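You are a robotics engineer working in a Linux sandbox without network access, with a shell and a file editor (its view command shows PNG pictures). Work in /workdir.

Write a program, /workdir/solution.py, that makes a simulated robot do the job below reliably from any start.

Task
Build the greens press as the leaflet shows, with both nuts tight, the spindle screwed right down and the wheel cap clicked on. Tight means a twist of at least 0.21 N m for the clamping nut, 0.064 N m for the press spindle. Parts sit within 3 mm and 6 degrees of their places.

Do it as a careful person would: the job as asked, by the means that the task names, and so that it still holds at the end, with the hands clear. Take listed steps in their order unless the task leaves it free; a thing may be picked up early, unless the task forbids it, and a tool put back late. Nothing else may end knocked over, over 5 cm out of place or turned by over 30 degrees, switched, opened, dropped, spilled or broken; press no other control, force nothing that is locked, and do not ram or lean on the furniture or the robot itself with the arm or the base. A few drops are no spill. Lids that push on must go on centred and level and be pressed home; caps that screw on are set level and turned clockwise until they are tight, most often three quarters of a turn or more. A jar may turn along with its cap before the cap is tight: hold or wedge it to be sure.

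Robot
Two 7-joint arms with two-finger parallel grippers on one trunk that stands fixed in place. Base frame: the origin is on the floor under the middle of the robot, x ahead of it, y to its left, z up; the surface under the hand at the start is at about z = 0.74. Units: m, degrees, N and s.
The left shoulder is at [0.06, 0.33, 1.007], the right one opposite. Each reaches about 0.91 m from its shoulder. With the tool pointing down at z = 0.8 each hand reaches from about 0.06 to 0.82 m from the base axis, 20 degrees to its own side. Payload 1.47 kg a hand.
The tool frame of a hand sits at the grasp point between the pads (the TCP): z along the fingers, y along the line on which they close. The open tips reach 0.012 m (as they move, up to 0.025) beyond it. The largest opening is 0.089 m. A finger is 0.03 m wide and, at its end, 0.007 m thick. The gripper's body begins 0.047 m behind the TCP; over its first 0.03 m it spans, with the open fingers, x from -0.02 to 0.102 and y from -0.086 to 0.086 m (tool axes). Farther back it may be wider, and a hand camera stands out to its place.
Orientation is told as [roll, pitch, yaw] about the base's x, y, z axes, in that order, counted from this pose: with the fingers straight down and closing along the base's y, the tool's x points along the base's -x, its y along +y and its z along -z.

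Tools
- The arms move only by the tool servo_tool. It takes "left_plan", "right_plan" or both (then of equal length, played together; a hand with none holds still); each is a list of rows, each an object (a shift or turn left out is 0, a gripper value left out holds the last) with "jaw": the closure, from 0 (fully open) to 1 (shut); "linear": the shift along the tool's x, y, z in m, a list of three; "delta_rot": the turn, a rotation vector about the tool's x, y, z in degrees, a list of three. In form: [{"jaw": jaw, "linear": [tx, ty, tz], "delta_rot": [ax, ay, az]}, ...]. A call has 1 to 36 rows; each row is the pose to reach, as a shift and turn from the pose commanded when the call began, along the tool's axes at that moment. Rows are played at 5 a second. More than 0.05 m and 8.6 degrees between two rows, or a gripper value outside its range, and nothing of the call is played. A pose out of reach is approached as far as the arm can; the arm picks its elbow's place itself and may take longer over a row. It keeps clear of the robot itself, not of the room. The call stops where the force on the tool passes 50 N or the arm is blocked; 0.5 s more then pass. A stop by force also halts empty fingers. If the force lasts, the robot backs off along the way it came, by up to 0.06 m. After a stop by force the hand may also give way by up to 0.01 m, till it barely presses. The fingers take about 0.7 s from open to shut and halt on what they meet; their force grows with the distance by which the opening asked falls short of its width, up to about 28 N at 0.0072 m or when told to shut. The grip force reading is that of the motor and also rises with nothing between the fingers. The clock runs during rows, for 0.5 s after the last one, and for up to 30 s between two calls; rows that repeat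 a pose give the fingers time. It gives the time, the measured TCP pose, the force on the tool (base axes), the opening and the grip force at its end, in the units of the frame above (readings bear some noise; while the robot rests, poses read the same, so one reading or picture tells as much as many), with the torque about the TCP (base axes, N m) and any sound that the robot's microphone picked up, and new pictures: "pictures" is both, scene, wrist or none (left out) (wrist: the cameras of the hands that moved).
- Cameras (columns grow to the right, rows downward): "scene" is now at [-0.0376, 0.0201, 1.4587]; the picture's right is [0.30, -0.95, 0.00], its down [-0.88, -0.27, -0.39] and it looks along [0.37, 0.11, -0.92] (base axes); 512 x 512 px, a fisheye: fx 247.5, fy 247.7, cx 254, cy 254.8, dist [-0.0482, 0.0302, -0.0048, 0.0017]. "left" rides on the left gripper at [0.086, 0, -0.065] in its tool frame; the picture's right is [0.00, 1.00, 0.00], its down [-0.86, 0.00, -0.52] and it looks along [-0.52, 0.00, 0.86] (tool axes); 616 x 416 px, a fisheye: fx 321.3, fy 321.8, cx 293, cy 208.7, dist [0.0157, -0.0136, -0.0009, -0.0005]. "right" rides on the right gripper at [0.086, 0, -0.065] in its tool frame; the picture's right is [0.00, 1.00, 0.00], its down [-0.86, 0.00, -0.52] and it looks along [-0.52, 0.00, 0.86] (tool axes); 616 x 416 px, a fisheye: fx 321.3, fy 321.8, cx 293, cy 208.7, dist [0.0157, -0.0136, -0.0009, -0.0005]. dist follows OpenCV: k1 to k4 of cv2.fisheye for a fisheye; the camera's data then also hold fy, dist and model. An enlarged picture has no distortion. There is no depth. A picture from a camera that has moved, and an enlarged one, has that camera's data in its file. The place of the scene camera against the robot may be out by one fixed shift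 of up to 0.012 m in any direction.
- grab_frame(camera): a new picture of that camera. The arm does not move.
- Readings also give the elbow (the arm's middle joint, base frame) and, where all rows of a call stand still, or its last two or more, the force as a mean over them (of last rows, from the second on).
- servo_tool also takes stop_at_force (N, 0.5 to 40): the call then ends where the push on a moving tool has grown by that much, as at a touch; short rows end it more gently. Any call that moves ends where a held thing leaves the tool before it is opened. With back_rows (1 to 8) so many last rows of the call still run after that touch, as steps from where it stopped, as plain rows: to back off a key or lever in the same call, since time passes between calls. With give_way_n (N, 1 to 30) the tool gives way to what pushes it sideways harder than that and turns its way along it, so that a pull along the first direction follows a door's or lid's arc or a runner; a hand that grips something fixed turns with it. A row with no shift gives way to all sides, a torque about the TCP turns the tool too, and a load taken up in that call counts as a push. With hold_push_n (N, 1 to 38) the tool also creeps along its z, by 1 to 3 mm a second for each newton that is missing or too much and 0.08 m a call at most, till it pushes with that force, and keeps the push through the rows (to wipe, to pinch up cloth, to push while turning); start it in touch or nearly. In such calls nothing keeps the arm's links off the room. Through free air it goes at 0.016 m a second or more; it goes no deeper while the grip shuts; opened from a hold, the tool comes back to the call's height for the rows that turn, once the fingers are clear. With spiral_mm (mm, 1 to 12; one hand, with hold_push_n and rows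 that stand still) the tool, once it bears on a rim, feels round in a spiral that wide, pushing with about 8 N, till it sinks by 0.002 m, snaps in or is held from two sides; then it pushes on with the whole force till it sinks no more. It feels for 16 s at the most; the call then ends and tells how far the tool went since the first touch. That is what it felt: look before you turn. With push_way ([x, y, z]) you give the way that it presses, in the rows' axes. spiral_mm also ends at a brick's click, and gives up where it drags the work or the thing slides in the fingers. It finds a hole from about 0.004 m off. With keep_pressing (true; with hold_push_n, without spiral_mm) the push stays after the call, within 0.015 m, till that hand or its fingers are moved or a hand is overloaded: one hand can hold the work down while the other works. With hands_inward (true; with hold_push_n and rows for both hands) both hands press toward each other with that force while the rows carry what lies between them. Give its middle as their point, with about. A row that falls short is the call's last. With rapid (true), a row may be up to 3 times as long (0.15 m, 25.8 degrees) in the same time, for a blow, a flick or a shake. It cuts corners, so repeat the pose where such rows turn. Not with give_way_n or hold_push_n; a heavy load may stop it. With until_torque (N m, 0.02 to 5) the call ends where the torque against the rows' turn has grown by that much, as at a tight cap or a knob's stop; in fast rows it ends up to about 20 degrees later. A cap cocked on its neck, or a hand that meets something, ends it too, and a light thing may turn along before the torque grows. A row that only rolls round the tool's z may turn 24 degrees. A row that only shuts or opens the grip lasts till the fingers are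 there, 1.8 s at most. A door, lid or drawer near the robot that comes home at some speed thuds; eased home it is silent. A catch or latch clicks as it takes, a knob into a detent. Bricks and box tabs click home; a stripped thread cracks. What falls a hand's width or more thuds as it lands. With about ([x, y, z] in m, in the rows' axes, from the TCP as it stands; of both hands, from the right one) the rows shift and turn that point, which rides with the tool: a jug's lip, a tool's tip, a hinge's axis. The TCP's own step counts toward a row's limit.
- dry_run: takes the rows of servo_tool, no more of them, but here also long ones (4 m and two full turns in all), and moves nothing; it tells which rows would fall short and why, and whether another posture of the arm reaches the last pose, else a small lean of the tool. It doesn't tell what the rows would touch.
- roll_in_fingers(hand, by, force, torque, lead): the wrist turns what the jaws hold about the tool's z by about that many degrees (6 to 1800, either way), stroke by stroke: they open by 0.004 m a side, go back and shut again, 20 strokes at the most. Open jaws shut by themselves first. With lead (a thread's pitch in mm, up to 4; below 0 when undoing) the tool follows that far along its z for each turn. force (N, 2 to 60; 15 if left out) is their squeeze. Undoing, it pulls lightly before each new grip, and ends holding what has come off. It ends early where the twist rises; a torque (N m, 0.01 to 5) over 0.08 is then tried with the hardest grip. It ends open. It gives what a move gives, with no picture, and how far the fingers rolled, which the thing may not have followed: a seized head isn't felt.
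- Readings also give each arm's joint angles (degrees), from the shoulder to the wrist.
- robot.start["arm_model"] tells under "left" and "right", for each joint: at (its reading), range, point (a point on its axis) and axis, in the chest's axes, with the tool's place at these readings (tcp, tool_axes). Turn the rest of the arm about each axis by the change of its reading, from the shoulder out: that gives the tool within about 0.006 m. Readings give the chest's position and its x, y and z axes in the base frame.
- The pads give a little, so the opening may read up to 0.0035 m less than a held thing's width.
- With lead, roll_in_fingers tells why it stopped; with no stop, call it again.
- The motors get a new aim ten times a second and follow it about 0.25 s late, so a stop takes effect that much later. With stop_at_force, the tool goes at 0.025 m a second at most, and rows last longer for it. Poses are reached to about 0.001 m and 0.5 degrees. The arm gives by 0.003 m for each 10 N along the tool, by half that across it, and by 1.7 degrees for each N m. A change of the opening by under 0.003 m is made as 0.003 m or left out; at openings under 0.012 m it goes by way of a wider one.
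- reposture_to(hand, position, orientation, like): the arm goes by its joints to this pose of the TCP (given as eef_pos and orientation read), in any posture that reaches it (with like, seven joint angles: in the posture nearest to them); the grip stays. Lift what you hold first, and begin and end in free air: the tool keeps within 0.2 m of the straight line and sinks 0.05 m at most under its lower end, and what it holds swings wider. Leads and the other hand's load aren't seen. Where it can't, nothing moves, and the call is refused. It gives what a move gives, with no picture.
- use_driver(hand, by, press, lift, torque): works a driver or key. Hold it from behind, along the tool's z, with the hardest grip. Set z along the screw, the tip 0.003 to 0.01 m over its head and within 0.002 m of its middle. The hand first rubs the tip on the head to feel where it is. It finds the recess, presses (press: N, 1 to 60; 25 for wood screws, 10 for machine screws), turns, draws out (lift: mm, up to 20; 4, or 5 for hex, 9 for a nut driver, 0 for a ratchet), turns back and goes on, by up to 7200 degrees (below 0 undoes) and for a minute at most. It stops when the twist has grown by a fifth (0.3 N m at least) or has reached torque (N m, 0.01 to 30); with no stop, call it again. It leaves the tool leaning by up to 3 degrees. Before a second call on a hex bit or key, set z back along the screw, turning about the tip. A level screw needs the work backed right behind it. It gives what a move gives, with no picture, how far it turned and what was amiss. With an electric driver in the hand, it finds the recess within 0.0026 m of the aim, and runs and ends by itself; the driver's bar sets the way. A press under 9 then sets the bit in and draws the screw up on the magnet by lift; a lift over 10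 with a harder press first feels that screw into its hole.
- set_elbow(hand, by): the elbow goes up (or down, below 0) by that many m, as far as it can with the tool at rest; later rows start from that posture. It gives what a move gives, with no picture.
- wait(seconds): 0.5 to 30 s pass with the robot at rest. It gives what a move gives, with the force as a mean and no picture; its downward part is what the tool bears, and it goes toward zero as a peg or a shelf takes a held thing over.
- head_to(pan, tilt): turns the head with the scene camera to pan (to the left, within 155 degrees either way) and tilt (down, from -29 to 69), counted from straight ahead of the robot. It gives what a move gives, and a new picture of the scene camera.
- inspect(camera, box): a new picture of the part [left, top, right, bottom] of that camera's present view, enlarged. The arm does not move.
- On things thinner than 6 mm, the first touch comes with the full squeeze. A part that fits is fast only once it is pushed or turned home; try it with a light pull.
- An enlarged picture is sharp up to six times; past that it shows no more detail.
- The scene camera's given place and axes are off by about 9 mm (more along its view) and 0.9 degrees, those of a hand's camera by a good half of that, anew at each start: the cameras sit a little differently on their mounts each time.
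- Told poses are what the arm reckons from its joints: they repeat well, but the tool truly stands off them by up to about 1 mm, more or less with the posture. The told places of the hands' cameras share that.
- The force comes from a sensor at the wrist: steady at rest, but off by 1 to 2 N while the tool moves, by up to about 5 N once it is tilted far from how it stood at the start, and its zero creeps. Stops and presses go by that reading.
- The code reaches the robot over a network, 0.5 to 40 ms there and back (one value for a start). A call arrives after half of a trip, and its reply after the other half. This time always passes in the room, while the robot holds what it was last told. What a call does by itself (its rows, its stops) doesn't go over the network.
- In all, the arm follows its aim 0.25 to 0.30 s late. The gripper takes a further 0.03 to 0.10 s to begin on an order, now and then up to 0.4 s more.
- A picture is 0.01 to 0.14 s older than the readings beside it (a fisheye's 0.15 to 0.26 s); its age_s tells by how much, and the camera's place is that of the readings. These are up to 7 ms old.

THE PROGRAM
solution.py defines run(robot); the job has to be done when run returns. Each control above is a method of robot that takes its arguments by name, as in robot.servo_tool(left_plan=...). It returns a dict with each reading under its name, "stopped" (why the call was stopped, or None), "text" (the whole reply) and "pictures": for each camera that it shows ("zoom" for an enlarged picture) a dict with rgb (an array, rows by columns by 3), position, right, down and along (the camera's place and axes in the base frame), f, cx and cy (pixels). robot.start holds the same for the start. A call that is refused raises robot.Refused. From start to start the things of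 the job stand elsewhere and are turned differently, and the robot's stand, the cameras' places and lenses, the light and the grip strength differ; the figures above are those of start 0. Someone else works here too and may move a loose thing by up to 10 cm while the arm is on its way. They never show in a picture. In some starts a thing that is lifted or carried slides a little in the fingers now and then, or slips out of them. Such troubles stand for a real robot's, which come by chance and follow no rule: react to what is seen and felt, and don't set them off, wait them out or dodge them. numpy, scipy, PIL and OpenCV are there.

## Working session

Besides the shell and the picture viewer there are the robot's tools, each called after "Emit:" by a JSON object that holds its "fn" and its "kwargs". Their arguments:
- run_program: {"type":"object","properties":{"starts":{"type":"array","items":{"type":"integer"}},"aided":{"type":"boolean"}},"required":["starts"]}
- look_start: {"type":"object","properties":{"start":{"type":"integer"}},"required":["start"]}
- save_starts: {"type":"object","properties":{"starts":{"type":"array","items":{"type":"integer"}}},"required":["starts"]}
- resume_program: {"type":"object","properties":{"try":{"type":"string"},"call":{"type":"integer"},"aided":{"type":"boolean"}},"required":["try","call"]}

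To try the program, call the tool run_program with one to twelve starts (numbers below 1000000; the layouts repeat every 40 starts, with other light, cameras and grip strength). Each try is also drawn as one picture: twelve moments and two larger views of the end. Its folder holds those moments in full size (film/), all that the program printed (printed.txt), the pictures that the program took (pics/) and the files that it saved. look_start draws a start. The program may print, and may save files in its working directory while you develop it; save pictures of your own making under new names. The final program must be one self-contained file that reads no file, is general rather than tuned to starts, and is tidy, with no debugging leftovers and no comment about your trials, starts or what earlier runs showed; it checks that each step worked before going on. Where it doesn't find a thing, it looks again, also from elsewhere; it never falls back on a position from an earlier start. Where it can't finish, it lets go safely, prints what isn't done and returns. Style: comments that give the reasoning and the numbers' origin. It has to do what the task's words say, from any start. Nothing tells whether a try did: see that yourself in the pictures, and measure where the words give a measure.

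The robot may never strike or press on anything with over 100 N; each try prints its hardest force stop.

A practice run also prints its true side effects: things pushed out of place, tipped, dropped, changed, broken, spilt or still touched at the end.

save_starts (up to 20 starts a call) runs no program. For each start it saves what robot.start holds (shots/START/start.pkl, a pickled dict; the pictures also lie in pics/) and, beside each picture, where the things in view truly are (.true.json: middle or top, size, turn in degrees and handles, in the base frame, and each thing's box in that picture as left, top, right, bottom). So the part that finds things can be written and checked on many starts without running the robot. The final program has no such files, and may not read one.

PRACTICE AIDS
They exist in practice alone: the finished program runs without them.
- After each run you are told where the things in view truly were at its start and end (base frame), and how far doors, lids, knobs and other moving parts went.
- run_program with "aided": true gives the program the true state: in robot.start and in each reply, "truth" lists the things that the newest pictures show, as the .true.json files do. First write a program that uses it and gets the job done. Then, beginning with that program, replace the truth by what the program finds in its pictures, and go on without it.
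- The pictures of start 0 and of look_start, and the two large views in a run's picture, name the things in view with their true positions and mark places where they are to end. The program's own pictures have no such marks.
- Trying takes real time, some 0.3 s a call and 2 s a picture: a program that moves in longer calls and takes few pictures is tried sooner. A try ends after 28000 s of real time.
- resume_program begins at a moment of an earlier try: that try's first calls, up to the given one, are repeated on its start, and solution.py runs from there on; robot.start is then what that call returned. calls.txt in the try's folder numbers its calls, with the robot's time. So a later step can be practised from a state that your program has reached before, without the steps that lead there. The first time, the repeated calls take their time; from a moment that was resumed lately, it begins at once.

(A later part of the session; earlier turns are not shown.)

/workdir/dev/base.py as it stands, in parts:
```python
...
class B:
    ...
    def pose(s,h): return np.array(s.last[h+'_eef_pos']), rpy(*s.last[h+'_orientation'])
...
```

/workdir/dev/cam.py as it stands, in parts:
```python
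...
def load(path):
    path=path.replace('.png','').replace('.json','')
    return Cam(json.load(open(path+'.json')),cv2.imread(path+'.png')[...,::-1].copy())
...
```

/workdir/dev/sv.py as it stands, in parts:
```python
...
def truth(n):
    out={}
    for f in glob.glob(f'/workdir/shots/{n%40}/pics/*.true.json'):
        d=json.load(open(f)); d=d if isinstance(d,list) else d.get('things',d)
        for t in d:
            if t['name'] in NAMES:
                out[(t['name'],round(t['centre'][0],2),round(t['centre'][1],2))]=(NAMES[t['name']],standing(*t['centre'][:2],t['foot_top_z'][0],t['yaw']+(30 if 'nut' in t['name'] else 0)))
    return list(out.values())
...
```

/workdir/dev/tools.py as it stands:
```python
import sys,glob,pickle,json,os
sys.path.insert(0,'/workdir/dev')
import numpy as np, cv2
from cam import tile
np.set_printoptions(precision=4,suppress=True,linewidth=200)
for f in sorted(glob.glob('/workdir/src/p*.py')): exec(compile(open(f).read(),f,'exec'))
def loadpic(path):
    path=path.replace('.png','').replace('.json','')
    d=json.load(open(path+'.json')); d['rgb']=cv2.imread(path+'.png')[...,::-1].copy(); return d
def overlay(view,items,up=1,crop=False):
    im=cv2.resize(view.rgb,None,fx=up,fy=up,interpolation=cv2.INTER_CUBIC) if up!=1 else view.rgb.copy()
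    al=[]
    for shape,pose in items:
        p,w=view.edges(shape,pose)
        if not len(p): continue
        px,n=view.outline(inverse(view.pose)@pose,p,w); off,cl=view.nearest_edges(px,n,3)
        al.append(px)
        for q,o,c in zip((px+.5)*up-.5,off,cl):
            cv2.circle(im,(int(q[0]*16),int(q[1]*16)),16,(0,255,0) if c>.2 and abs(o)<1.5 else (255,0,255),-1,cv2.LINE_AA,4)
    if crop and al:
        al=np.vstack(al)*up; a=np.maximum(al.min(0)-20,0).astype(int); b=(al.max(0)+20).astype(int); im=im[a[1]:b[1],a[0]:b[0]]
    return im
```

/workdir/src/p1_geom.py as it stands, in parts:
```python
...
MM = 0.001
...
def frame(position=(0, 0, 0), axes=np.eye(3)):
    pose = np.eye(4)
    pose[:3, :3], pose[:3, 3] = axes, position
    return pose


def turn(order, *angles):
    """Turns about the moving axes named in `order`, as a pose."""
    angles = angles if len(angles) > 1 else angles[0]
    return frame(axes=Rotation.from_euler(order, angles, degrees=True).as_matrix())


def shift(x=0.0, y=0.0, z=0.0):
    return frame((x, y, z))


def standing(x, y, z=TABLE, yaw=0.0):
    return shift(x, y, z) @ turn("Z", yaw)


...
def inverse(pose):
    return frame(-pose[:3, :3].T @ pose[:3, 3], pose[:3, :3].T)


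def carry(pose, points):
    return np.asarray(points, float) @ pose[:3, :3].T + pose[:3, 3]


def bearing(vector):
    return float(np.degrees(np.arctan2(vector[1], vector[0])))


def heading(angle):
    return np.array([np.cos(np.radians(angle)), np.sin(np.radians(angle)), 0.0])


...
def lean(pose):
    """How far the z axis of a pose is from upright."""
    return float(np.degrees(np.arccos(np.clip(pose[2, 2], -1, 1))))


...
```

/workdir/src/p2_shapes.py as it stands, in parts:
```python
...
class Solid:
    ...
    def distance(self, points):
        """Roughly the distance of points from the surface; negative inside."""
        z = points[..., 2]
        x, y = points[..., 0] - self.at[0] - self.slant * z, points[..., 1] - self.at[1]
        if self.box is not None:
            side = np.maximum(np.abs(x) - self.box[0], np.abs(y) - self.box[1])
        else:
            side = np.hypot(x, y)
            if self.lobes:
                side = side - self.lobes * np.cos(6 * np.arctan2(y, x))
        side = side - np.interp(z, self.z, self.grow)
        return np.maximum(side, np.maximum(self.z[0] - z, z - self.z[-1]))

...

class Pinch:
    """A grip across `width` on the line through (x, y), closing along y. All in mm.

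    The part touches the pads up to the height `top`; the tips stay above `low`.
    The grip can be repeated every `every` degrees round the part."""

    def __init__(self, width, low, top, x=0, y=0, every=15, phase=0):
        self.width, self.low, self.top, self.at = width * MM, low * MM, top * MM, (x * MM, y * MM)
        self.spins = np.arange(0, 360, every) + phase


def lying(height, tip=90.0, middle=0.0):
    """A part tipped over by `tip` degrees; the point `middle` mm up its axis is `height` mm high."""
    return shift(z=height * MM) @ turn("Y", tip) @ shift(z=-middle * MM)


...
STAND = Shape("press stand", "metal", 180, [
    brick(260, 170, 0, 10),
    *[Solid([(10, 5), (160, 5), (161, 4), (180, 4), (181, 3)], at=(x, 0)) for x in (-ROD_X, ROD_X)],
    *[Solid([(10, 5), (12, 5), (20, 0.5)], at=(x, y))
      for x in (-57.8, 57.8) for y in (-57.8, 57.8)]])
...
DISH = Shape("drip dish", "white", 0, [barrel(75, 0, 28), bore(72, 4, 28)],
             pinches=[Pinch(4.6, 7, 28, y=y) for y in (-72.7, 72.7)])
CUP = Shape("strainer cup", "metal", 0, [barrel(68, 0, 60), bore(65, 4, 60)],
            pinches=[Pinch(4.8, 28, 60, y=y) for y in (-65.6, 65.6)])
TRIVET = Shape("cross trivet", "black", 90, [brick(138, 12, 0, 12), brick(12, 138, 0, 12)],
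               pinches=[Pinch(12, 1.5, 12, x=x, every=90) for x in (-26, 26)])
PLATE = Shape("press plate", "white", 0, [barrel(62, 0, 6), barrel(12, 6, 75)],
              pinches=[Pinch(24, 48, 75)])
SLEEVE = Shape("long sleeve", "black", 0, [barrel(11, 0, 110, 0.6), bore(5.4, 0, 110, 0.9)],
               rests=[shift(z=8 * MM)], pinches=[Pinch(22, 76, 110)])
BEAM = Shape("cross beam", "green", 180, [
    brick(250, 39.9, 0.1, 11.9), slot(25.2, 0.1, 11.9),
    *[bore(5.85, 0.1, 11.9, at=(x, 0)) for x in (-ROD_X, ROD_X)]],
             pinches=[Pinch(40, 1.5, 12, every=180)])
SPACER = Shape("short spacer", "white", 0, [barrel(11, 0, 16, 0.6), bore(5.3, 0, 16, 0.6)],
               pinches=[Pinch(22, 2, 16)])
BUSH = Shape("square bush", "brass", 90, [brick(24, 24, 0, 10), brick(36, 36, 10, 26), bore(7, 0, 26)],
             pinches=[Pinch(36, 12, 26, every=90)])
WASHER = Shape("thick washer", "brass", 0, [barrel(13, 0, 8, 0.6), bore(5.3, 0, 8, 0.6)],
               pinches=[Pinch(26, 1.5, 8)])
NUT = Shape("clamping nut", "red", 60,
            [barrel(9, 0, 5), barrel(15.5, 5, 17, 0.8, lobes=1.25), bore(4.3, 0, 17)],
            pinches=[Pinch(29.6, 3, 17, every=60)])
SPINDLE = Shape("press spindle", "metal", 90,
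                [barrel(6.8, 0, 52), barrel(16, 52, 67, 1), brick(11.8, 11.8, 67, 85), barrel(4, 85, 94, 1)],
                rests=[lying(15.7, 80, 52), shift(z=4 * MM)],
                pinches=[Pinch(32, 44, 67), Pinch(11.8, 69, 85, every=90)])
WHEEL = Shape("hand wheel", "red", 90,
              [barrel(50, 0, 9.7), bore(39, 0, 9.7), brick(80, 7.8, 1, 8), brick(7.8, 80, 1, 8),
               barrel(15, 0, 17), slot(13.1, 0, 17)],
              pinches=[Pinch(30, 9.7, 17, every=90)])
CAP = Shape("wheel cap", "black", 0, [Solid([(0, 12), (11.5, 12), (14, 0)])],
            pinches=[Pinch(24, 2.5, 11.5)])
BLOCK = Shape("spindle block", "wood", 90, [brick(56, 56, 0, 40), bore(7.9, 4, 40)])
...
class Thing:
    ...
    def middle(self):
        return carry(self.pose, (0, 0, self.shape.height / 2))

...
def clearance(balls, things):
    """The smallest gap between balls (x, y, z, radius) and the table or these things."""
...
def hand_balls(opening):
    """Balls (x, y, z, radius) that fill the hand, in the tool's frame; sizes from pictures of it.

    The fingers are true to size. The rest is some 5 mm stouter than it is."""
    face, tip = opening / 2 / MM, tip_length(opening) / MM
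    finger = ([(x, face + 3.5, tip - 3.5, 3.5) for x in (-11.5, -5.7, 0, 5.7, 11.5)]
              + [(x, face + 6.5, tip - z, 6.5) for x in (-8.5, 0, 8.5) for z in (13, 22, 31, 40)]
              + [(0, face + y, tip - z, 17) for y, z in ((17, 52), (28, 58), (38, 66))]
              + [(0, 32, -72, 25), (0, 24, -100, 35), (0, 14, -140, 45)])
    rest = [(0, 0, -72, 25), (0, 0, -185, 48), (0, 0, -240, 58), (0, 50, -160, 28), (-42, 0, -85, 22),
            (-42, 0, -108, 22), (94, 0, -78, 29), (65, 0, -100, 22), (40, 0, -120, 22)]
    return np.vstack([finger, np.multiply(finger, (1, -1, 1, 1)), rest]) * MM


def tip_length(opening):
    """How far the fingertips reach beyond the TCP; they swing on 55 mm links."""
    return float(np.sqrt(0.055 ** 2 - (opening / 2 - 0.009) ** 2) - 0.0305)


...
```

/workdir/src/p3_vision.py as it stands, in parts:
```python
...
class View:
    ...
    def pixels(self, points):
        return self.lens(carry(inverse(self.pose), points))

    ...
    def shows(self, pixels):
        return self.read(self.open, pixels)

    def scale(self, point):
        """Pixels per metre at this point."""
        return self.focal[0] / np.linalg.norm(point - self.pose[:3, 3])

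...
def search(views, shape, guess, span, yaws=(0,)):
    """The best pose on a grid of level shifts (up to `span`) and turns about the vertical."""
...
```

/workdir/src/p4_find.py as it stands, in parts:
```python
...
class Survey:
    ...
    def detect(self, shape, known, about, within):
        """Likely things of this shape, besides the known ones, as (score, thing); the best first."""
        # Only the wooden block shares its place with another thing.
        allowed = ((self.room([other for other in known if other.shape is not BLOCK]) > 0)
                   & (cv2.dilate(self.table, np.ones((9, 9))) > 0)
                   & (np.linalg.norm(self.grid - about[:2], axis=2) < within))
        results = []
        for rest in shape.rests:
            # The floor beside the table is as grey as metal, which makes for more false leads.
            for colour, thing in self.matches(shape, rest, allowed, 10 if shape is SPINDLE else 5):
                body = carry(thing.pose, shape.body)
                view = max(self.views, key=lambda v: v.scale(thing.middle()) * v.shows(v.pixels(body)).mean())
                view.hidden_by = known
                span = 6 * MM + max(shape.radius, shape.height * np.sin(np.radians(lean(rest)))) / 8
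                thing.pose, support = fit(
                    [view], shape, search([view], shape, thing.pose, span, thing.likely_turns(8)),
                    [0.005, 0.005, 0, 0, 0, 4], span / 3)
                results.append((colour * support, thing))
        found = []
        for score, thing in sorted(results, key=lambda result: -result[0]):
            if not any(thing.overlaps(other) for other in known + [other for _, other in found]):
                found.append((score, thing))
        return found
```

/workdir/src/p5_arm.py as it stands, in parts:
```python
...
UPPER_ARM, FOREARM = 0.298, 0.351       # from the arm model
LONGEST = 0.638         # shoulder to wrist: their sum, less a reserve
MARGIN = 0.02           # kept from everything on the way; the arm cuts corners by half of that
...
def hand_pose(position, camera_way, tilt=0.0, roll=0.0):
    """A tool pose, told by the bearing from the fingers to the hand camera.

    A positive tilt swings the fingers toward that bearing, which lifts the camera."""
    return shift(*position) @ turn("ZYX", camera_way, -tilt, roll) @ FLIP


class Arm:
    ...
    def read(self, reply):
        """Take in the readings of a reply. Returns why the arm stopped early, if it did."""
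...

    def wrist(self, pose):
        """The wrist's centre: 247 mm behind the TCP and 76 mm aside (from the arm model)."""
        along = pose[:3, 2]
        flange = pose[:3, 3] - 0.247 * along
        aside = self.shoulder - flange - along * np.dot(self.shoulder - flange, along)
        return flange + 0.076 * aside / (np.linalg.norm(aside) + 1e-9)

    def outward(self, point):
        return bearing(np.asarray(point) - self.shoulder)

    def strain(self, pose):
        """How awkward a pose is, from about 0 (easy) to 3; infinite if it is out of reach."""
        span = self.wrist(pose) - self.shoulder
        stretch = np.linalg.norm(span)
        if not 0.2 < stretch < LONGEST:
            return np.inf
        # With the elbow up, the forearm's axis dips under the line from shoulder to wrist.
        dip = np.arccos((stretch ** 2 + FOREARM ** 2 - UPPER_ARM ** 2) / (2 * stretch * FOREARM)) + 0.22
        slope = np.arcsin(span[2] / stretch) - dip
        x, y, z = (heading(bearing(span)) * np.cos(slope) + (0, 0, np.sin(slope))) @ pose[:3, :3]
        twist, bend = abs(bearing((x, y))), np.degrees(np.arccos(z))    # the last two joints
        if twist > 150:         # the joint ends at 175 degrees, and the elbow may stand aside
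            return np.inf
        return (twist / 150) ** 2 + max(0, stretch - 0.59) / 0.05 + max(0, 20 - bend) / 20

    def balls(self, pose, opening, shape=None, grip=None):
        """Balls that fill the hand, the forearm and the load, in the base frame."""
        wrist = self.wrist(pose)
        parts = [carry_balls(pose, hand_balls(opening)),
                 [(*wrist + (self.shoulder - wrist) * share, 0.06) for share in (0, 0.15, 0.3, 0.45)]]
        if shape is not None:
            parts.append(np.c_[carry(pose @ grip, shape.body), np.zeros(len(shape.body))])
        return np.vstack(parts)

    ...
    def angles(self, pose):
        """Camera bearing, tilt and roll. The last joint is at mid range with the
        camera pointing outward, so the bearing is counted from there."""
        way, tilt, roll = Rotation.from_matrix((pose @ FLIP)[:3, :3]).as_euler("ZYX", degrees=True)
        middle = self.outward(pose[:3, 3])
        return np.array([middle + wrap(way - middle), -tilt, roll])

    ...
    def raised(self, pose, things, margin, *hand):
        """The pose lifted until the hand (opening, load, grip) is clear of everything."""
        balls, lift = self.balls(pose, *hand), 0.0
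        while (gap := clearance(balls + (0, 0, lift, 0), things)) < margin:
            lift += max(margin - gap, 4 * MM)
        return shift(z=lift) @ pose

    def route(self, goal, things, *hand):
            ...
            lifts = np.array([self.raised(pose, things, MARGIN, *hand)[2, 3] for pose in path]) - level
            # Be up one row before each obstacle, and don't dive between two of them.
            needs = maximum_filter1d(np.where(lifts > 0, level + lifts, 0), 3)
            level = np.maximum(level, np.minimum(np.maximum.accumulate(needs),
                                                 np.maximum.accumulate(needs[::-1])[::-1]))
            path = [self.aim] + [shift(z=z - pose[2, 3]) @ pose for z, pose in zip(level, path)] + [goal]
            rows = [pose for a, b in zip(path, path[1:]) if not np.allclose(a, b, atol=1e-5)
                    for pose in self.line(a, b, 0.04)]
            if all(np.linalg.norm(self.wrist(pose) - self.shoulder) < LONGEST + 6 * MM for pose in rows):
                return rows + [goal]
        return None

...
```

```bash
cd /workdir; python3 - <<'E'
p='src/p4_find.py'; s=open(p).read()
s=s.replace('''                view = max(self.views, key=lambda v: v.scale(thing.middle()) * v.shows(v.pixels(body)).mean())
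                view.hidden_by = known
''','''                views = sorted(self.views, key=lambda v: v.scale(thing.middle())
                               * v.shows(v.pixels(body)).mean())[-2:]
                for view in views:
                    view.hidden_by = known
''').replace('''[view], shape, search([view], shape''','''views, shape, search(views, shape''')
open(p,'w').write(s)

p='src/p5_arm.py'; s=open(p).read()
a=s.index('    def wrist(self'); b=s.index('    def balls(self')
s=s[:a]+'''    def wrist(self, pose):
        """The wrist's centre: 247 mm behind the TCP and 76 mm inward (from the arm model)."""
        along = pose[:3, 2]
        flange = pose[:3, 3] - 0.247 * along
        inward = -heading(self.outward(flange))
        inward -= along * np.dot(inward, along)
        return flange + 0.076 * inward / (np.linalg.norm(inward) + 1e-9)

    def outward(self, point):
        return bearing(np.asarray(point) - self.shoulder)

    def strain(self, pose):
        """How awkward a pose is, from about 0 (easy) to 3; infinite if it is out of reach."""
        span = self.wrist(pose) - self.shoulder
        stretch = np.linalg.norm(span)
        if not 0.2 < stretch < LONGEST:
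            return np.inf
        # With the elbow up, the forearm's axis dips under the line from shoulder to wrist.
        dip = np.arccos((stretch ** 2 + FOREARM ** 2 - UPPER_ARM ** 2) / (2 * stretch * FOREARM)) + 0.22
        slope = np.arcsin(span[2] / stretch) - dip
        level = heading(bearing(span)) @ pose[:3, :3]
        forearm = level * np.cos(slope) + pose[2, :3] * np.sin(slope)
        # The last two joints. The wrist may also bend backward, past straight.
        bend = np.degrees(np.arccos(np.clip(forearm[2], -1, 1)))
        twist = abs(bearing(forearm * np.sign(np.dot(forearm[:2], level[:2]))))
        if twist > 150:         # the joint ends at 175 degrees, and the elbow may stand aside
            return np.inf
        return (twist / 150) ** 2 + max(0, stretch - 0.59) / 0.04 + max(0, 20 - bend) / 40

'''+s[b:]
s=s.replace("LONGEST = 0.638         # shoulder to wrist: their sum, less a reserve","LONGEST = 0.642         # shoulder to wrist: their sum, less a reserve")
s=s.replace("< LONGEST + 6 * MM for","< LONGEST + 4 * MM for")
open(p,'w').write(s)

p='src/p2_shapes.py'; s=open(p).read()
a=s.index('class Pinch'); b=s.index('def lying')
s=s[:a]+'''class Pinch:
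    """A grip across `width` on the line through (x, y), closing along y. All in mm.

    The tips stay above the height `low`, and the part lies `bite` deep between
    the pads. The grip can be repeated every `every` degrees round the part."""

    def __init__(self, width, low, bite, x=0, y=0, every=15):
        self.width, self.low, self.bite, self.at = width * MM, low * MM, bite * MM, (x * MM, y * MM)
        self.spins = range(0, 360, every)


'''+s[b:]
for o,n in [("Pinch(4.6, 7, 28,","Pinch(4.6, 7, 10,"),("Pinch(4.8, 28, 60,","Pinch(4.8, 30, 12,"),("Pinch(12, 1.5, 12,","Pinch(12, 1.5, 5,"),
 ("Pinch(24, 48, 75)","Pinch(24, 46, 12)"),("Pinch(22, 76, 110)","Pinch(22, 76, 12)"),("Pinch(40, 1.5, 12,","Pinch(40, 1.5, 5,"),("Pinch(22, 2, 16)","Pinch(22, 2, 7)"),
 ("Pinch(36, 12, 26,","Pinch(36, 12, 7,"),("Pinch(26, 1.5, 8)","Pinch(26, 1.5, 3)"),("Pinch(29.6, 3, 17,","Pinch(29.6, 3, 7,"),
 ("[Pinch(32, 44, 67), Pinch(11.8, 69, 85, every=90)]","[Pinch(32, 44, 11), Pinch(32, 44, 6), Pinch(11.8, 69, 6)]"),("Pinch(30, 9.7, 17, every=90)","Pinch(30, 11, 3)"),("Pinch(24, 2.5, 11.5)","Pinch(24, 2.5, 4.5)")]:
    assert o in s,o
    s=s.replace(o,n)
open(p,'w').write(s)
E
cat > src/p6_plan.py <<'E'
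# --------------------------------------------------------------------------
# Choosing how to hold a part
# --------------------------------------------------------------------------

PAD = 15 * MM           # half the width of a finger
SLANTS = (0, 10, 20, 30, 40, 50, -15, -30)      # of the fingers against a part that stays upright
ANY_SLANT = range(-120, 121, 10)


class Grasp:
    """One way for an arm to hold a part. `hold` is the tool's pose in the part's frame."""

    def __init__(self, arm, thing, pinch, spin, slant, roomy):
        self.arm, self.thing, self.pinch, self.spin, self.roomy = arm, thing, pinch, spin, roomy
        self.opening = pinch.width + (16 if roomy else 8) * MM
        # Slanted pads reach down only with a corner, so a low part is taken near that corner.
        tool, tip = hand_pose((0, 0, 0), 0, slant), tip_length(pinch.width)
        aside = -np.clip(slant / 30, -1, 1) * max(0, PAD - 1.2 * pinch.bite) * (lean(thing.pose) < 45
                                                                               or abs(slant) < 45)
        contact = carry(tool, (aside, 0, tip - pinch.bite))
        lowest = carry(tool, [(-PAD, 0, tip), (PAD, 0, tip)])[:, 2].min()
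        self.hold = turn("Z", spin) @ shift(pinch.at[0] - contact[0], pinch.at[1], pinch.low - lowest) @ tool
        self.pose = thing.pose @ self.hold
        self.clear = None

    def cost(self):
        _, tilt, roll = np.abs(self.arm.angles(self.pose))
        if max(tilt, roll) > 75:
            return np.inf
        return self.arm.strain(self.pose) + tilt / 70 + roll / 30 + (0 if self.roomy else 1)

    def fits(self, things):
        """Whether the hand has room here, open and shut, and can rise from here with the part."""
        if self.clear is None:
            self.clear = True
            for width, near in ((self.opening, things + [self.thing]), (self.pinch.width, things)):
                balls = self.arm.balls(self.pose, width)
                balls[balls[:, 3] > 10 * MM, 3] += (10 if self.roomy else 0) * MM      # all but the fingers
                self.clear = self.clear and clearance(balls, near) > 0.5 * MM
            self.clear = self.clear and np.isfinite(self.arm.strain(self.arm.raised(
                self.pose, things, MARGIN, self.pinch.width, self.thing.shape, inverse(self.hold))))
        return self.clear


def plan_move(part, goal, arms, things):
    """The easiest pair of grasps (pick, place) that takes a part to the goal pose, or None."""
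    shape, there = part.shape, Thing(part.shape, goal)
    things = [thing for thing in things if thing is not part]
    upright = lean(part.pose) < 20 and lean(goal) < 20
    pairs = []
    for arm, pinch, slant in product(arms, shape.pinches[:1] if upright and shape is SPINDLE else shape.pinches,
                                     SLANTS if upright else ANY_SLANT):
        for roomy in (True, False):
            picks, places = ([(cost, grasp) for spin in pinch.spins if np.isfinite(
                cost := (grasp := Grasp(arm, thing, pinch, spin, slant, roomy)).cost())]
                for thing in (part, there))
            # The part's symmetry lets it be put down turned by any multiple of its period.
            period = 1 if shape is SPINDLE else max(1, shape.period)
            pairs += [(a + b, pick, place) for (a, pick), (b, place) in product(picks, places)
                      if (pick.spin - place.spin) % period == 0]
    pairs.sort(key=lambda pair: pair[0])
    return next(((pick, place) for _, pick, place in pairs if pick.fits(things) and place.fits(things)), None)


E
sed -i '1i from itertools import product\n' src/p1_geom.py
cat > /tmp/t.py <<'E'
exec(open('/workdir/dev/sv.py').read())
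import time
st=pickle.load(open('/workdir/shots/0/start.pkl','rb'))
class Rb: start=st
arms=[Arm(Rb,'left'),Arm(Rb,'right')]
SE=[(DISH,0,10,0),(TRIVET,0,14,45),(CUP,0,26,0),(PLATE,0,30,0),(SLEEVE,105,10,0),(SLEEVE,-105,10,0),(BEAM,0,120,0),(SPACER,105,132,0),(SPACER,-105,132,0),(BUSH,0,122,0),(BEAM,0,148,0),(WASHER,105,160,0),(WASHER,-105,160,0),(NUT,105,178,0),(WHEEL,0,175,0)]
for n in map(int,sys.argv[1:]):
    T=[Thing(s,p) for s,p in truth(n)]; S=[t for t in T if t.shape is STAND]
    if not S: continue
    S=S[0]; loose=list(T); out=[]; t0=time.time()
    for sh,x,z,yaw in SE:
        c=[t for t in loose if t.shape is sh]
        goal=S.pose@standing(x*MM,0,z*MM,yaw)
        if not c: T.append(Thing(sh,goal)); continue
        r=plan_move(c[0],goal,arms,T); loose.remove(c[0])
        out.append(sh.name.split()[-1][:3]+':'+('NONE' if r is None else '%s%d%s'%(r[0].arm.side[0],round(r[0].arm.angles(r[0].pose)[1]),'' if r[0].roomy else '!')))
        c[0].pose=goal
    print(n,' '.join(out),'%.0fs'%(time.time()-t0))
E
python3 /tmp/t.py 0 1 2 3 7 15 & python3 /tmp/t.py 23 30 31 12 6 10; wait
```

```text
23 dis:NONE tri:NONE cup:NONE pla:NONE sle:l30 sle:l30 bea:l0 spa:l30 spa:r30 bus:r40 bea:l30 was:r10 was:l20 nut:r10 whe:l0 6s
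30 dis:NONE tri:NONE cup:NONE pla:NONE sle:l50 sle:l30 bea:l0 spa:r30 spa:l-30 bus:NONE bea:l0 was:r30 was:l10 nut:l20 whe:l0 6s
31 dis:NONE tri:NONE cup:NONE pla:NONE sle:l50 sle:l40 bea:l0 spa:r30 spa:l50 bus:r50 bea:l-15! was:l10 was:l20 nut:l20 whe:l10 5s
12 dis:NONE tri:NONE cup:NONE pla:NONE sle:l30 sle:l30 bea:l0 spa:r30 spa:l30 bus:l10 bea:l0 was:r30 was:l0 nut:r20 whe:l0 6s
6 dis:NONE tri:NONE cup:NONE pla:NONE sle:l30 sle:l30 bea:l0 spa:r30 spa:l30 bus:r50 bea:NONE was:l10 was:l0 nut:l20 whe:l0 6s
10 dis:NONE tri:NONE cup:NONE pla:NONE sle:l30 sle:l30 bea:l0 spa:r30 spa:r40 bus:r30 bea:l0! was:l20 was:l20 nut:l20 whe:l0 6s
0 dis:NONE tri:NONE cup:NONE pla:NONE sle:l30 sle:l40 bea:r0 spa:r-30 spa:r30 bus:l0 bea:l-15 was:l0 was:l10 nut:r0 whe:l0 7s
1 dis:NONE tri:NONE cup:NONE pla:NONE sle:l30 sle:l30 bea:l0 spa:r30 spa:l-30 bus:r50 bea:NONE was:l30 was:l0 nut:l0 whe:l0 7s
2 dis:NONE tri:NONE cup:NONE pla:NONE sle:l30 sle:l30 bea:l0 spa:r30 spa:l-30 bus:r30 bea:l0 was:r30 was:l0 nut:l0 whe:l0 6s
3 dis:NONE tri:NONE cup:NONE pla:NONE sle:l30 sle:l50 bea:l0 spa:r30 spa:l-30 bus:r10 bea:l30! was:r0 was:l0 nut:r0 whe:l0 7s
7 dis:NONE tri:NONE cup:NONE pla:NONE sle:l30 sle:l30 bea:l0 spa:r30 spa:r40 bus:l10 bea:l0! was:r10 was:r40 nut:r10 whe:l10 6s
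15 dis:NONE tri:NONE cup:NONE pla:NONE sle:l30 sle:l30 bea:l0 spa:r30 spa:r50 bus:l0 bea:l0 was:r20 was:l0 nut:r20 whe:l10 6s
```

```bash
cd /workdir; cat > /tmp/t2.py <<'E'
exec(open('/workdir/dev/sv.py').read())
st=pickle.load(open('/workdir/shots/0/start.pkl','rb'))
class Rb: start=st
arms=[Arm(Rb,'left'),Arm(Rb,'right')]
T=[Thing(s,p) for s,p in truth(0)]; S=[t for t in T if t.shape is STAND][0]
print([(t.shape.name,t.pose[:3,3].round(3)) for t in T])
P=[t for t in T if t.shape is PLATE][0]
for th in (P,Thing(PLATE,S.pose@shift(z=.03))):
  for spin in (0,90,180,270):
    g=Grasp(arms[1],th,PLATE.pinches[0],spin,0,True)
    b=arms[1].balls(g.pose,g.opening)
    print(g.cost(),[(t.shape.name,round(clearance(b,[t]),4)) for t in T+[th] if clearance(b,[t])<.02], g.fits([t for t in T if t is not P]))
E
python3 /tmp/t2.py
```

```text
[('press stand', array([0.522, 0.128, 0.74 ])), ('drip dish', array([0.534, 0.387, 0.74 ])), ('cross trivet', array([0.377, 0.611, 0.74 ])), ('strainer cup', array([0.351, 0.409, 0.74 ])), ('press plate', array([ 0.535, -0.085,  0.74 ])), ('long sleeve', array([0.672, 0.543, 0.748])), ('cross beam', array([0.301, 0.194, 0.74 ])), ('short spacer', array([ 0.509, -0.303,  0.74 ])), ('thick washer', array([ 0.322, -0.235,  0.74 ])), ('long sleeve', array([0.662, 0.488, 0.748])), ('cross beam', array([0.385, 0.185, 0.74 ])), ('short spacer', array([ 0.403, -0.224,  0.74 ])), ('thick washer', array([ 0.344, -0.302,  0.74 ])), ('square bush', array([0.272, 0.026, 0.74 ])), ('hand wheel', array([ 0.394, -0.107,  0.74 ])), ('clamping nut', array([ 0.495, -0.234,  0.74 ]))]
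0.6113593457997136 [('press plate', np.float64(0.008)), ('press plate', np.float64(0.008))] False
0.03308568745072911 [('press plate', np.float64(0.008)), ('press plate', np.float64(0.008))] False
0.17481202910174476 [('press stand', np.float64(-0.0161)), ('press plate', np.float64(0.008)), ('press plate', np.float64(0.008))] False
inf [('press plate', np.float64(0.008)), ('press plate', np.float64(0.008))] False
0.7950800194661244 [('press stand', np.float64(-0.022)), ('press plate', np.float64(0.008))] False
0.0850729035873474 [('press plate', np.float64(0.008))] False
0.0950657877085707 [('press stand', np.float64(-0.022)), ('press plate', np.float64(0.008))] False
0.8250586718297935 [('press plate', np.float64(0.008))] False
```

```bash
cd /workdir; cat >> /tmp/t2.py <<'E'
g=Grasp(arms[1],P,PLATE.pinches[0],90,0,True); O=[t for t in T if t is not P]
for w,near in ((g.opening,O+[P]),(.024,O)):
    b=arms[1].balls(g.pose,w); b[b[:,3]>.01,3]+=.01
    print([(t.shape.name,round(clearance(b,[t]),4)) for t in near if clearance(b,[t])<.02])
print(g.pose, arms[1].raised(g.pose,O,MARGIN,.024,PLATE,inverse(g.hold)))
print(hand_balls(.04)[:16]*1000)
E
python3 /tmp/t2.py | tail -28
```

```text
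0.0850729035873474 [('press plate', np.float64(0.008))] False
0.0950657877085707 [('press stand', np.float64(-0.022)), ('press plate', np.float64(0.008))] False
0.8250586718297935 [('press plate', np.float64(0.008))] False
[('press stand', np.float64(0.0192)), ('press plate', np.float64(-0.002))]
[]
[[ 1.      0.      0.      0.535 ]
 [ 0.     -1.     -0.     -0.085 ]
 [ 0.      0.     -1.      0.8104]
 [ 0.      0.      0.      1.    ]] [[ 1.      0.      0.      0.535 ]
 [ 0.     -1.     -0.     -0.085 ]
 [ 0.      0.     -1.      0.8304]
 [ 0.      0.      0.      1.    ]]
[[-11.5     23.5     19.8888   3.5   ]
 [ -5.7     23.5     19.8888   3.5   ]
 [  0.      23.5     19.8888   3.5   ]
 [  5.7     23.5     19.8888   3.5   ]
 [ 11.5     23.5     19.8888   3.5   ]
 [ -8.5     26.5     10.3888   6.5   ]
 [ -8.5     26.5      1.3888   6.5   ]
 [ -8.5     26.5     -7.6112   6.5   ]
 [ -8.5     26.5    -16.6112   6.5   ]
 [  0.      26.5     10.3888   6.5   ]
 [  0.      26.5      1.3888   6.5   ]
 [  0.      26.5     -7.6112   6.5   ]
 [  0.      26.5    -16.6112   6.5   ]
 [  8.5     26.5     10.3888   6.5   ]
 [  8.5     26.5      1.3888   6.5   ]
 [  8.5     26.5     -7.6112   6.5   ]]
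```

```bash
cd /workdir; python3 - <<'E'
p='src/p6_plan.py'; s=open(p).read()
a=s.index('        if self.clear is None'); b=s.index('        return self.clear')
s=s[:a]+'''        if self.clear is None:
            wide, shut = (self.arm.balls(self.pose, width) for width in (self.opening, self.pinch.width))
            both = np.vstack([wide, shut])
            both[both[:, 3] > 20 * MM, 3] += (10 if self.roomy else 0) * MM     # all but the fingers
            self.clear = (min(clearance(wide, [self.thing]), clearance(both, things)) > 0.5 * MM
                          and np.isfinite(self.arm.strain(self.arm.raised(
                              self.pose, things, MARGIN, self.pinch.width, self.thing.shape, inverse(self.hold)))))
'''+s[b:]
open(p,'w').write(s)
E
python3 /tmp/t.py 0 1 2 3 7 15 & python3 /tmp/t.py 23 30 31 12 6 10; wait
```

```text
23 dis:NONE tri:NONE cup:NONE pla:NONE sle:l30 sle:l30 bea:l0 spa:r10 spa:l0 bus:r40 bea:l0 was:r10 was:l20 nut:r10 whe:l0 6s
30 dis:NONE tri:NONE cup:NONE pla:NONE sle:l30 sle:l30 bea:l0 spa:r30 spa:l0 bus:NONE bea:l0 was:r30 was:l10 nut:l20 whe:l0 6s
31 dis:NONE tri:NONE cup:NONE pla:NONE sle:l50 sle:l40 bea:l0 spa:l10 spa:l50 bus:r50 bea:l20 was:l10 was:l20 nut:l20 whe:l10 6s
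12 dis:NONE tri:NONE cup:NONE pla:NONE sle:l30 sle:l30 bea:l0 spa:l10 spa:l20 bus:l10 bea:l0 was:r30 was:l0 nut:r20 whe:l0 6s
6 dis:NONE tri:NONE cup:NONE pla:NONE sle:l30 sle:l30 bea:l0 spa:r20 spa:l20 bus:r50 bea:NONE was:l10 was:l0 nut:l20 whe:l0 6s
10 dis:NONE tri:NONE cup:NONE pla:NONE sle:l30 sle:l30 bea:l0 spa:r10 spa:r40 bus:r30 bea:l0 was:l20 was:l20 nut:l20 whe:l0 7s
0 dis:NONE tri:NONE cup:NONE pla:NONE sle:l50 sle:l40 bea:r0 spa:r0 spa:l0 bus:l0 bea:r0 was:l0 was:l10 nut:r0 whe:l0 8s
1 dis:NONE tri:NONE cup:NONE pla:NONE sle:l50 sle:l30 bea:l0 spa:l0 spa:l0 bus:r50 bea:NONE was:l30 was:l0 nut:l0 whe:l0 6s
2 dis:NONE tri:NONE cup:NONE pla:NONE sle:l30 sle:l30 bea:l0 spa:l10 spa:l0 bus:r30 bea:l0 was:r30 was:l0 nut:l0 whe:l0 7s
3 dis:NONE tri:NONE cup:NONE pla:NONE sle:l30 sle:l50 bea:l0 spa:r0 spa:l0 bus:r10 bea:l30! was:r0 was:l0 nut:r0 whe:l0 7s
7 dis:NONE tri:NONE cup:NONE pla:NONE sle:l30 sle:l30 bea:l0 spa:r10 spa:r40 bus:l10 bea:l-15 was:r10 was:r40 nut:r10 whe:l10 6s
15 dis:NONE tri:NONE cup:NONE pla:NONE sle:l30 sle:l30 bea:l0 spa:l10 spa:r50 bus:l0 bea:l0 was:r20 was:l0 nut:r20 whe:l10 6s
```

```bash
cd /workdir; python3 /tmp/t2.py | head -9 | cut -c1-150; cat >> /tmp/t2.py <<'E'
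print(plan_move(P,S.pose@shift(z=.03),arms,T))
print(S.pose@standing(0,0,.03,0))
E
python3 /tmp/t2.py | tail -5
```

```text
[('press stand', array([0.522, 0.128, 0.74 ])), ('drip dish', array([0.534, 0.387, 0.74 ])), ('cross trivet', array([0.377, 0.611, 0.74 ])), ('straine
0.6113593457997136 [('press plate', np.float64(0.008)), ('press plate', np.float64(0.008))] True
0.03308568745072911 [('press plate', np.float64(0.008)), ('press plate', np.float64(0.008))] True
0.17481202910174476 [('press stand', np.float64(-0.0161)), ('press plate', np.float64(0.008)), ('press plate', np.float64(0.008))] False
inf [('press plate', np.float64(0.008)), ('press plate', np.float64(0.008))] False
0.7950800194661244 [('press stand', np.float64(-0.022)), ('press plate', np.float64(0.008))] False
0.0850729035873474 [('press plate', np.float64(0.008))] True
0.0950657877085707 [('press stand', np.float64(-0.022)), ('press plate', np.float64(0.008))] False
0.8250586718297935 [('press plate', np.float64(0.008))] True
(<__main__.Grasp object at 0x7fd7d900bb10>, <__main__.Grasp object at 0x7fd7d9030870>)
[[ 0.0175  0.9998  0.      0.522 ]
 [-0.9998  0.0175  0.      0.128 ]
 [ 0.      0.      1.      0.77  ]
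 [ 0.      0.      0.      1.    ]]
```

```bash
cd /workdir; head -5 /tmp/t2.py > /tmp/t3.py; cat >> /tmp/t3.py <<'E'
P=[t for t in T if t.shape is DISH][0]; O=[t for t in T if t is not P]
for th in (P,Thing(DISH,S.pose@shift(z=.01))):
  for spin in (0,90,180,270):
    g=Grasp(arms[0],th,DISH.pinches[0],spin,0,True)
    b=arms[0].balls(g.pose,g.opening)
    print(g.cost(),[(t.shape.name,round(clearance(b,[t]),4)) for t in O+[th] if clearance(b,[t])<.02], g.fits(O))
print(plan_move(P,S.pose@shift(z=.01),arms,T))
E
python3 /tmp/t3.py; sed -n 8,16p /tmp/t.py
```

```text
0.45890501029970704 [('press stand', np.float64(0.0066)), ('cross trivet', np.float64(0.0066)), ('strainer cup', np.float64(-0.0111)), ('press plate', np.float64(0.0066)), ('long sleeve', np.float64(0.0066)), ('cross beam', np.float64(0.0066)), ('short spacer', np.float64(0.0066)), ('thick washer', np.float64(0.0066)), ('long sleeve', np.float64(0.0066)), ('cross beam', np.float64(0.0066)), ('short spacer', np.float64(0.0066)), ('thick washer', np.float64(0.0066)), ('square bush', np.float64(0.0066)), ('hand wheel', np.float64(0.0066)), ('clamping nut', np.float64(0.0066)), ('drip dish', np.float64(-0.0059))] False
5.374937565900899e-05 [('press stand', np.float64(0.0013)), ('cross trivet', np.float64(0.0066)), ('strainer cup', np.float64(0.0066)), ('press plate', np.float64(0.0066)), ('long sleeve', np.float64(0.0066)), ('cross beam', np.float64(0.0066)), ('short spacer', np.float64(0.0066)), ('thick washer', np.float64(0.0066)), ('long sleeve', np.float64(0.0066)), ('cross beam', np.float64(0.0066)), ('short spacer', np.float64(0.0066)), ('thick washer', np.float64(0.0066)), ('square bush', np.float64(0.0066)), ('hand wheel', np.float64(0.0066)), ('clamping nut', np.float64(0.0066)), ('drip dish', np.float64(-0.0059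))] False
0.29478729156598626 [('press stand', np.float64(0.0066)), ('cross trivet', np.float64(0.0066)), ('strainer cup', np.float64(0.0066)), ('press plate', np.float64(0.0066)), ('long sleeve', np.float64(0.0066)), ('cross beam', np.float64(0.0066)), ('short spacer', np.float64(0.0066)), ('thick washer', np.float64(0.0066)), ('long sleeve', np.float64(0.0066)), ('cross beam', np.float64(0.0066)), ('short spacer', np.float64(0.0066)), ('thick washer', np.float64(0.0066)), ('square bush', np.float64(0.0066)), ('hand wheel', np.float64(0.0066)), ('clamping nut', np.float64(0.0066)), ('drip dish', np.float64(-0.0059))] False
inf [('press stand', np.float64(0.0066)), ('cross trivet', np.float64(0.0066)), ('strainer cup', np.float64(0.0066)), ('press plate', np.float64(0.0066)), ('long sleeve', np.float64(0.0066)), ('cross beam', np.float64(0.0066)), ('short spacer', np.float64(0.0066)), ('thick washer', np.float64(0.0066)), ('long sleeve', np.float64(0.0066)), ('cross beam', np.float64(0.0066)), ('short spacer', np.float64(0.0066)), ('thick washer', np.float64(0.0066)), ('square bush', np.float64(0.0066)), ('hand wheel', np.float64(0.0066)), ('clamping nut', np.float64(0.0066)), ('drip dish', np.float64(-0.0059))] False
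0.1677166903651702 [('press stand', np.float64(0.0066)), ('cross trivet', np.float64(0.0166)), ('strainer cup', np.float64(0.0166)), ('press plate', np.float64(0.0166)), ('long sleeve', np.float64(0.0166)), ('cross beam', np.float64(0.0166)), ('short spacer', np.float64(0.0166)), ('thick washer', np.float64(0.0166)), ('long sleeve', np.float64(0.0166)), ('cross beam', np.float64(0.0166)), ('short spacer', np.float64(0.0166)), ('thick washer', np.float64(0.0166)), ('square bush', np.float64(0.0166)), ('hand wheel', np.float64(0.0166)), ('clamping nut', np.float64(0.0166)), ('drip dish', np.float64(-0.0059))] False
0.044563898766538074 [('press stand', np.float64(-0.0317)), ('cross trivet', np.float64(0.0166)), ('strainer cup', np.float64(0.0166)), ('press plate', np.float64(0.0166)), ('long sleeve', np.float64(0.0166)), ('cross beam', np.float64(0.0166)), ('short spacer', np.float64(0.0166)), ('thick washer', np.float64(0.0166)), ('long sleeve', np.float64(0.0166)), ('cross beam', np.float64(0.0166)), ('short spacer', np.float64(0.0166)), ('thick washer', np.float64(0.0166)), ('square bush', np.float64(0.0166)), ('hand wheel', np.float64(0.0166)), ('clamping nut', np.float64(0.0166)), ('drip dish', np.float64(-0.0059))] False
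0.5533076590104739 [('press stand', np.float64(0.0066)), ('cross trivet', np.float64(0.0166)), ('strainer cup', np.float64(0.0166)), ('press plate', np.float64(0.0166)), ('long sleeve', np.float64(0.0166)), ('cross beam', np.float64(0.0166)), ('short spacer', np.float64(0.0166)), ('thick washer', np.float64(0.0166)), ('long sleeve', np.float64(0.0166)), ('cross beam', np.float64(0.0166)), ('short spacer', np.float64(0.0166)), ('thick washer', np.float64(0.0166)), ('square bush', np.float64(0.0166)), ('hand wheel', np.float64(0.0166)), ('clamping nut', np.float64(0.0166)), ('drip dish', np.float64(-0.0059))] False
inf [('press stand', np.float64(-0.0317)), ('cross trivet', np.float64(0.0166)), ('strainer cup', np.float64(0.0166)), ('press plate', np.float64(0.0166)), ('long sleeve', np.float64(0.0166)), ('cross beam', np.float64(0.0166)), ('short spacer', np.float64(0.0166)), ('thick washer', np.float64(0.0166)), ('long sleeve', np.float64(0.0166)), ('cross beam', np.float64(0.0166)), ('short spacer', np.float64(0.0166)), ('thick washer', np.float64(0.0166)), ('square bush', np.float64(0.0166)), ('hand wheel', np.float64(0.0166)), ('clamping nut', np.float64(0.0166)), ('drip dish', np.float64(-0.0059))] False
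None
    T=[Thing(s,p) for s,p in truth(n)]; S=[t for t in T if t.shape is STAND]
    if not S: continue
    S=S[0]; loose=list(T); out=[]; t0=time.time()
    for sh,x,z,yaw in SE:
        c=[t for t in loose if t.shape is sh]
        goal=S.pose@standing(x*MM,0,z*MM,yaw)
        if not c: T.append(Thing(sh,goal)); continue
        r=plan_move(c[0],goal,arms,T); loose.remove(c[0])
        out.append(sh.name.split()[-1][:3]+':'+('NONE' if r is None else '%s%d%s'%(r[0].arm.side[0],round(r[0].arm.angles(r[0].pose)[1]),'' if r[0].roomy else '!')))
```

```bash
cd /workdir; python3 - <<'E'
p='src/p2_shapes.py'; s=open(p).read()
s=s.replace('''        side = side - np.interp(z, self.z, self.grow)
        return np.maximum(side, np.maximum(self.z[0] - z, z - self.z[-1]))''','''        side = np.maximum(side - np.interp(z, self.z, self.grow), self.z[0] - z)
        return side if self.hole else np.maximum(side, z - self.z[-1])      # holes are open above''')
open(p,'w').write(s)
E
python3 /tmp/t.py 0 1 2 3 7 15 | cut -c1-100 & python3 /tmp/t.py 23 30 31 12 6 10 | cut -c1-100; wait
```

```text
23 dis:l0 tri:l0 cup:l0 pla:r20 sle:l30 sle:l30 bea:l0 spa:r10 spa:l0 bus:r40 bea:l0 was:r10 was:l20
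30 dis:l0 tri:l0 cup:l0 pla:l10 sle:l30 sle:l30 bea:l0 spa:r30 spa:l0 bus:NONE bea:l0 was:r30 was:l1
31 dis:l0 tri:l0 cup:l0 pla:l30 sle:l50 sle:l40 bea:l0 spa:l10 spa:l50 bus:r50 bea:l20 was:l10 was:l
12 dis:l0 tri:l0 cup:l0 pla:l20 sle:l30 sle:l30 bea:l0 spa:l10 spa:l20 bus:l10 bea:l0 was:r30 was:l0
6 dis:l0 tri:l0 cup:l0 pla:l20 sle:l30 sle:l30 bea:l0 spa:r20 spa:l20 bus:r50 bea:NONE was:l10 was:l
10 dis:l0 tri:l0 cup:l0 pla:l20 sle:l30 sle:l30 bea:l0 spa:r10 spa:r40 bus:r30 bea:l0 was:l20 was:l2
0 dis:l0 tri:l0 cup:l0 pla:r0 sle:l50 sle:l40 bea:r0 spa:r0 spa:l0 bus:l0 bea:r0 was:l0 was:l10 nut:
1 dis:l0 tri:l0 cup:l0 pla:l10 sle:l50 sle:l30 bea:l0 spa:l0 spa:l0 bus:r50 bea:NONE was:l30 was:l0 
2 dis:l0 tri:l0 cup:l0 pla:l20 sle:l30 sle:l30 bea:l0 spa:l10 spa:l0 bus:r30 bea:l0 was:r30 was:l0 n
3 dis:l0 tri:l0 cup:l0 pla:l10 sle:l30 sle:l50 bea:l0 spa:r0 spa:l0 bus:r10 bea:l30! was:r0 was:l0 n
7 dis:l0 tri:l0 cup:l0 pla:r20 sle:l30 sle:l30 bea:l0 spa:r10 spa:r40 bus:l10 bea:l-15 was:r10 was:r
15 dis:l0 tri:l0 cup:l0 pla:l20 sle:l30 sle:l30 bea:l0 spa:l10 spa:r50 bus:l0 bea:l0 was:r20 was:l0 
```

```bash
cd /workdir; head -4 /tmp/t2.py > /tmp/t3.py; cat >> /tmp/t3.py <<'E'
for n in (1,6,3):
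  T=[Thing(s,p) for s,p in truth(n)]; S=[t for t in T if t.shape is STAND][0]
  B=[t for t in T if t.shape is BEAM]; P=B[1]; O=[S]
  print(n,[b.pose[:2,3] for b in B],S.pose[:2,3])
  for th in (P,Thing(BEAM,S.pose@shift(z=.148))):
    for spin in (0,180):
      g=Grasp(arms[0],th,BEAM.pinches[0],spin,0,True)
      b=arms[0].balls(g.pose,g.opening)
      print(g.cost(),np.linalg.norm(arms[0].wrist(g.pose)-arms[0].shoulder),clearance(b,O), g.fits(O))
E
python3 /tmp/t3.py
```

```text
1 [array([0.44 , 0.253]), array([0.52, 0.24])] [0.653 0.232]
0.2768850187150019 0.392752093528583 0.003774822738974226 True
0.45400825996203176 0.392752093528583 0.003774822738974226 True
0.2677444040667151 0.5468504383548255 0.0408887743412297 True
0.4658878232071234 0.5468504383548255 0.0408887743412297 True
6 [array([0.434, 0.162]), array([0.553, 0.17 ])] [0.682 0.154]
0.24350601274582653 0.44234062803926144 0.0031165002405586697 True
0.4991941309275448 0.44234062803926144 0.0031165002405586697 True
0.26521037922558627 0.590554822391436 0.04088877434122992 True
0.5019991093429481 0.590554822391436 0.04088877434122992 True
3 [array([0.33 , 0.166]), array([0.425, 0.155])] [0.568 0.138]
0.20180768681518405 0.32882023726435544 0.003774822738974226 True
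0.5636554359454586 0.32882023726435533 0.003774822738974226 True
0.17247838904991292 0.4914589718795068 0.04088877434122992 True
0.6157459671193851 0.4914589718795068 0.04088877434122992 True
```

```bash
cd /workdir; python3 - <<'E'
p='src/p2_shapes.py'; s=open(p).read()
s=s.replace('''              + [(0, face + y, tip - z, 17) for y, z in ((17, 52), (28, 58), (38, 66))]
''','''              + [(x, face + y, tip - z, 9) for x in (-9, 9)
                 for y, z in ((9, 50), (18, 52), (28, 58), (37, 66), (32, 78))]
''')
s=s.replace("pinches=[Pinch(40, 1.5, 5, every=180)]","pinches=[Pinch(40, 1.5, 5, x=x, every=180) for x in (0, -50, 50)]")
open(p,'w').write(s)
p='src/p6_plan.py'; s=open(p).read()
s=s.replace('''        return self.arm.strain(self.pose) + tilt / 70 + roll / 30 + (0 if self.roomy else 1)''','''        lopsided = abs(self.pinch.at[0]) / 0.05
        return self.arm.strain(self.pose) + tilt / 70 + roll / 30 + lopsided + (0 if self.roomy else 0.5)''')
s=s.replace('''        aside = -np.clip(slant / 30, -1, 1) * max(0, PAD - 1.2 * pinch.bite) * (lean(thing.pose) < 45
                                                                               or abs(slant) < 45)
''','''        aside = -np.clip(slant / 30, -1, 1) * max(0, PAD - 1.2 * pinch.bite) * (abs(slant) < 55)
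''')
open(p,'w').write(s)
E
(python3 /tmp/t.py `seq 0 19` & python3 /tmp/t.py `seq 20 39`; wait) | grep "NONE\|!"
```

```text
21 dis:l0 tri:l0 cup:l0 pla:l0 sle:l40 sle:l30 bea:l0 spa:r50 spa:l0 bus:l10 bea:l-15! was:l0 was:l0 nut:l0 whe:l0 4s
22 dis:l0 tri:l0 cup:l0 pla:l20 sle:l30 sle:l30 bea:l0! spa:l0 spa:l10 bus:l20 bea:l0 was:l0 was:l50 nut:l20 whe:l0 4s
24 dis:l0 tri:l0 cup:l0 pla:l10 sle:l40 sle:l40 bea:l0 spa:l10 spa:l50 bus:NONE bea:l0 was:l0 was:l0 nut:l0 whe:l0 5s
30 dis:l0 tri:l0 cup:l0 pla:l10 sle:l30 sle:l30 bea:l0 spa:r30 spa:l0 bus:NONE bea:l0 was:r30 was:l10 nut:l20 whe:l0 5s
38 dis:l0 tri:l0 cup:l0 pla:l0 sle:l30 sle:l30 bea:l0! spa:r30 spa:l10 bus:l0 bea:l0 was:l0 was:l0 nut:l0 whe:l0 4s
4 dis:l0 tri:l0 cup:l0 pla:l0 sle:l30 sle:l50 bea:l0 spa:r0 spa:l0 bus:r20 bea:l-15! was:l0 was:l0 nut:l0 whe:l0 5s
```

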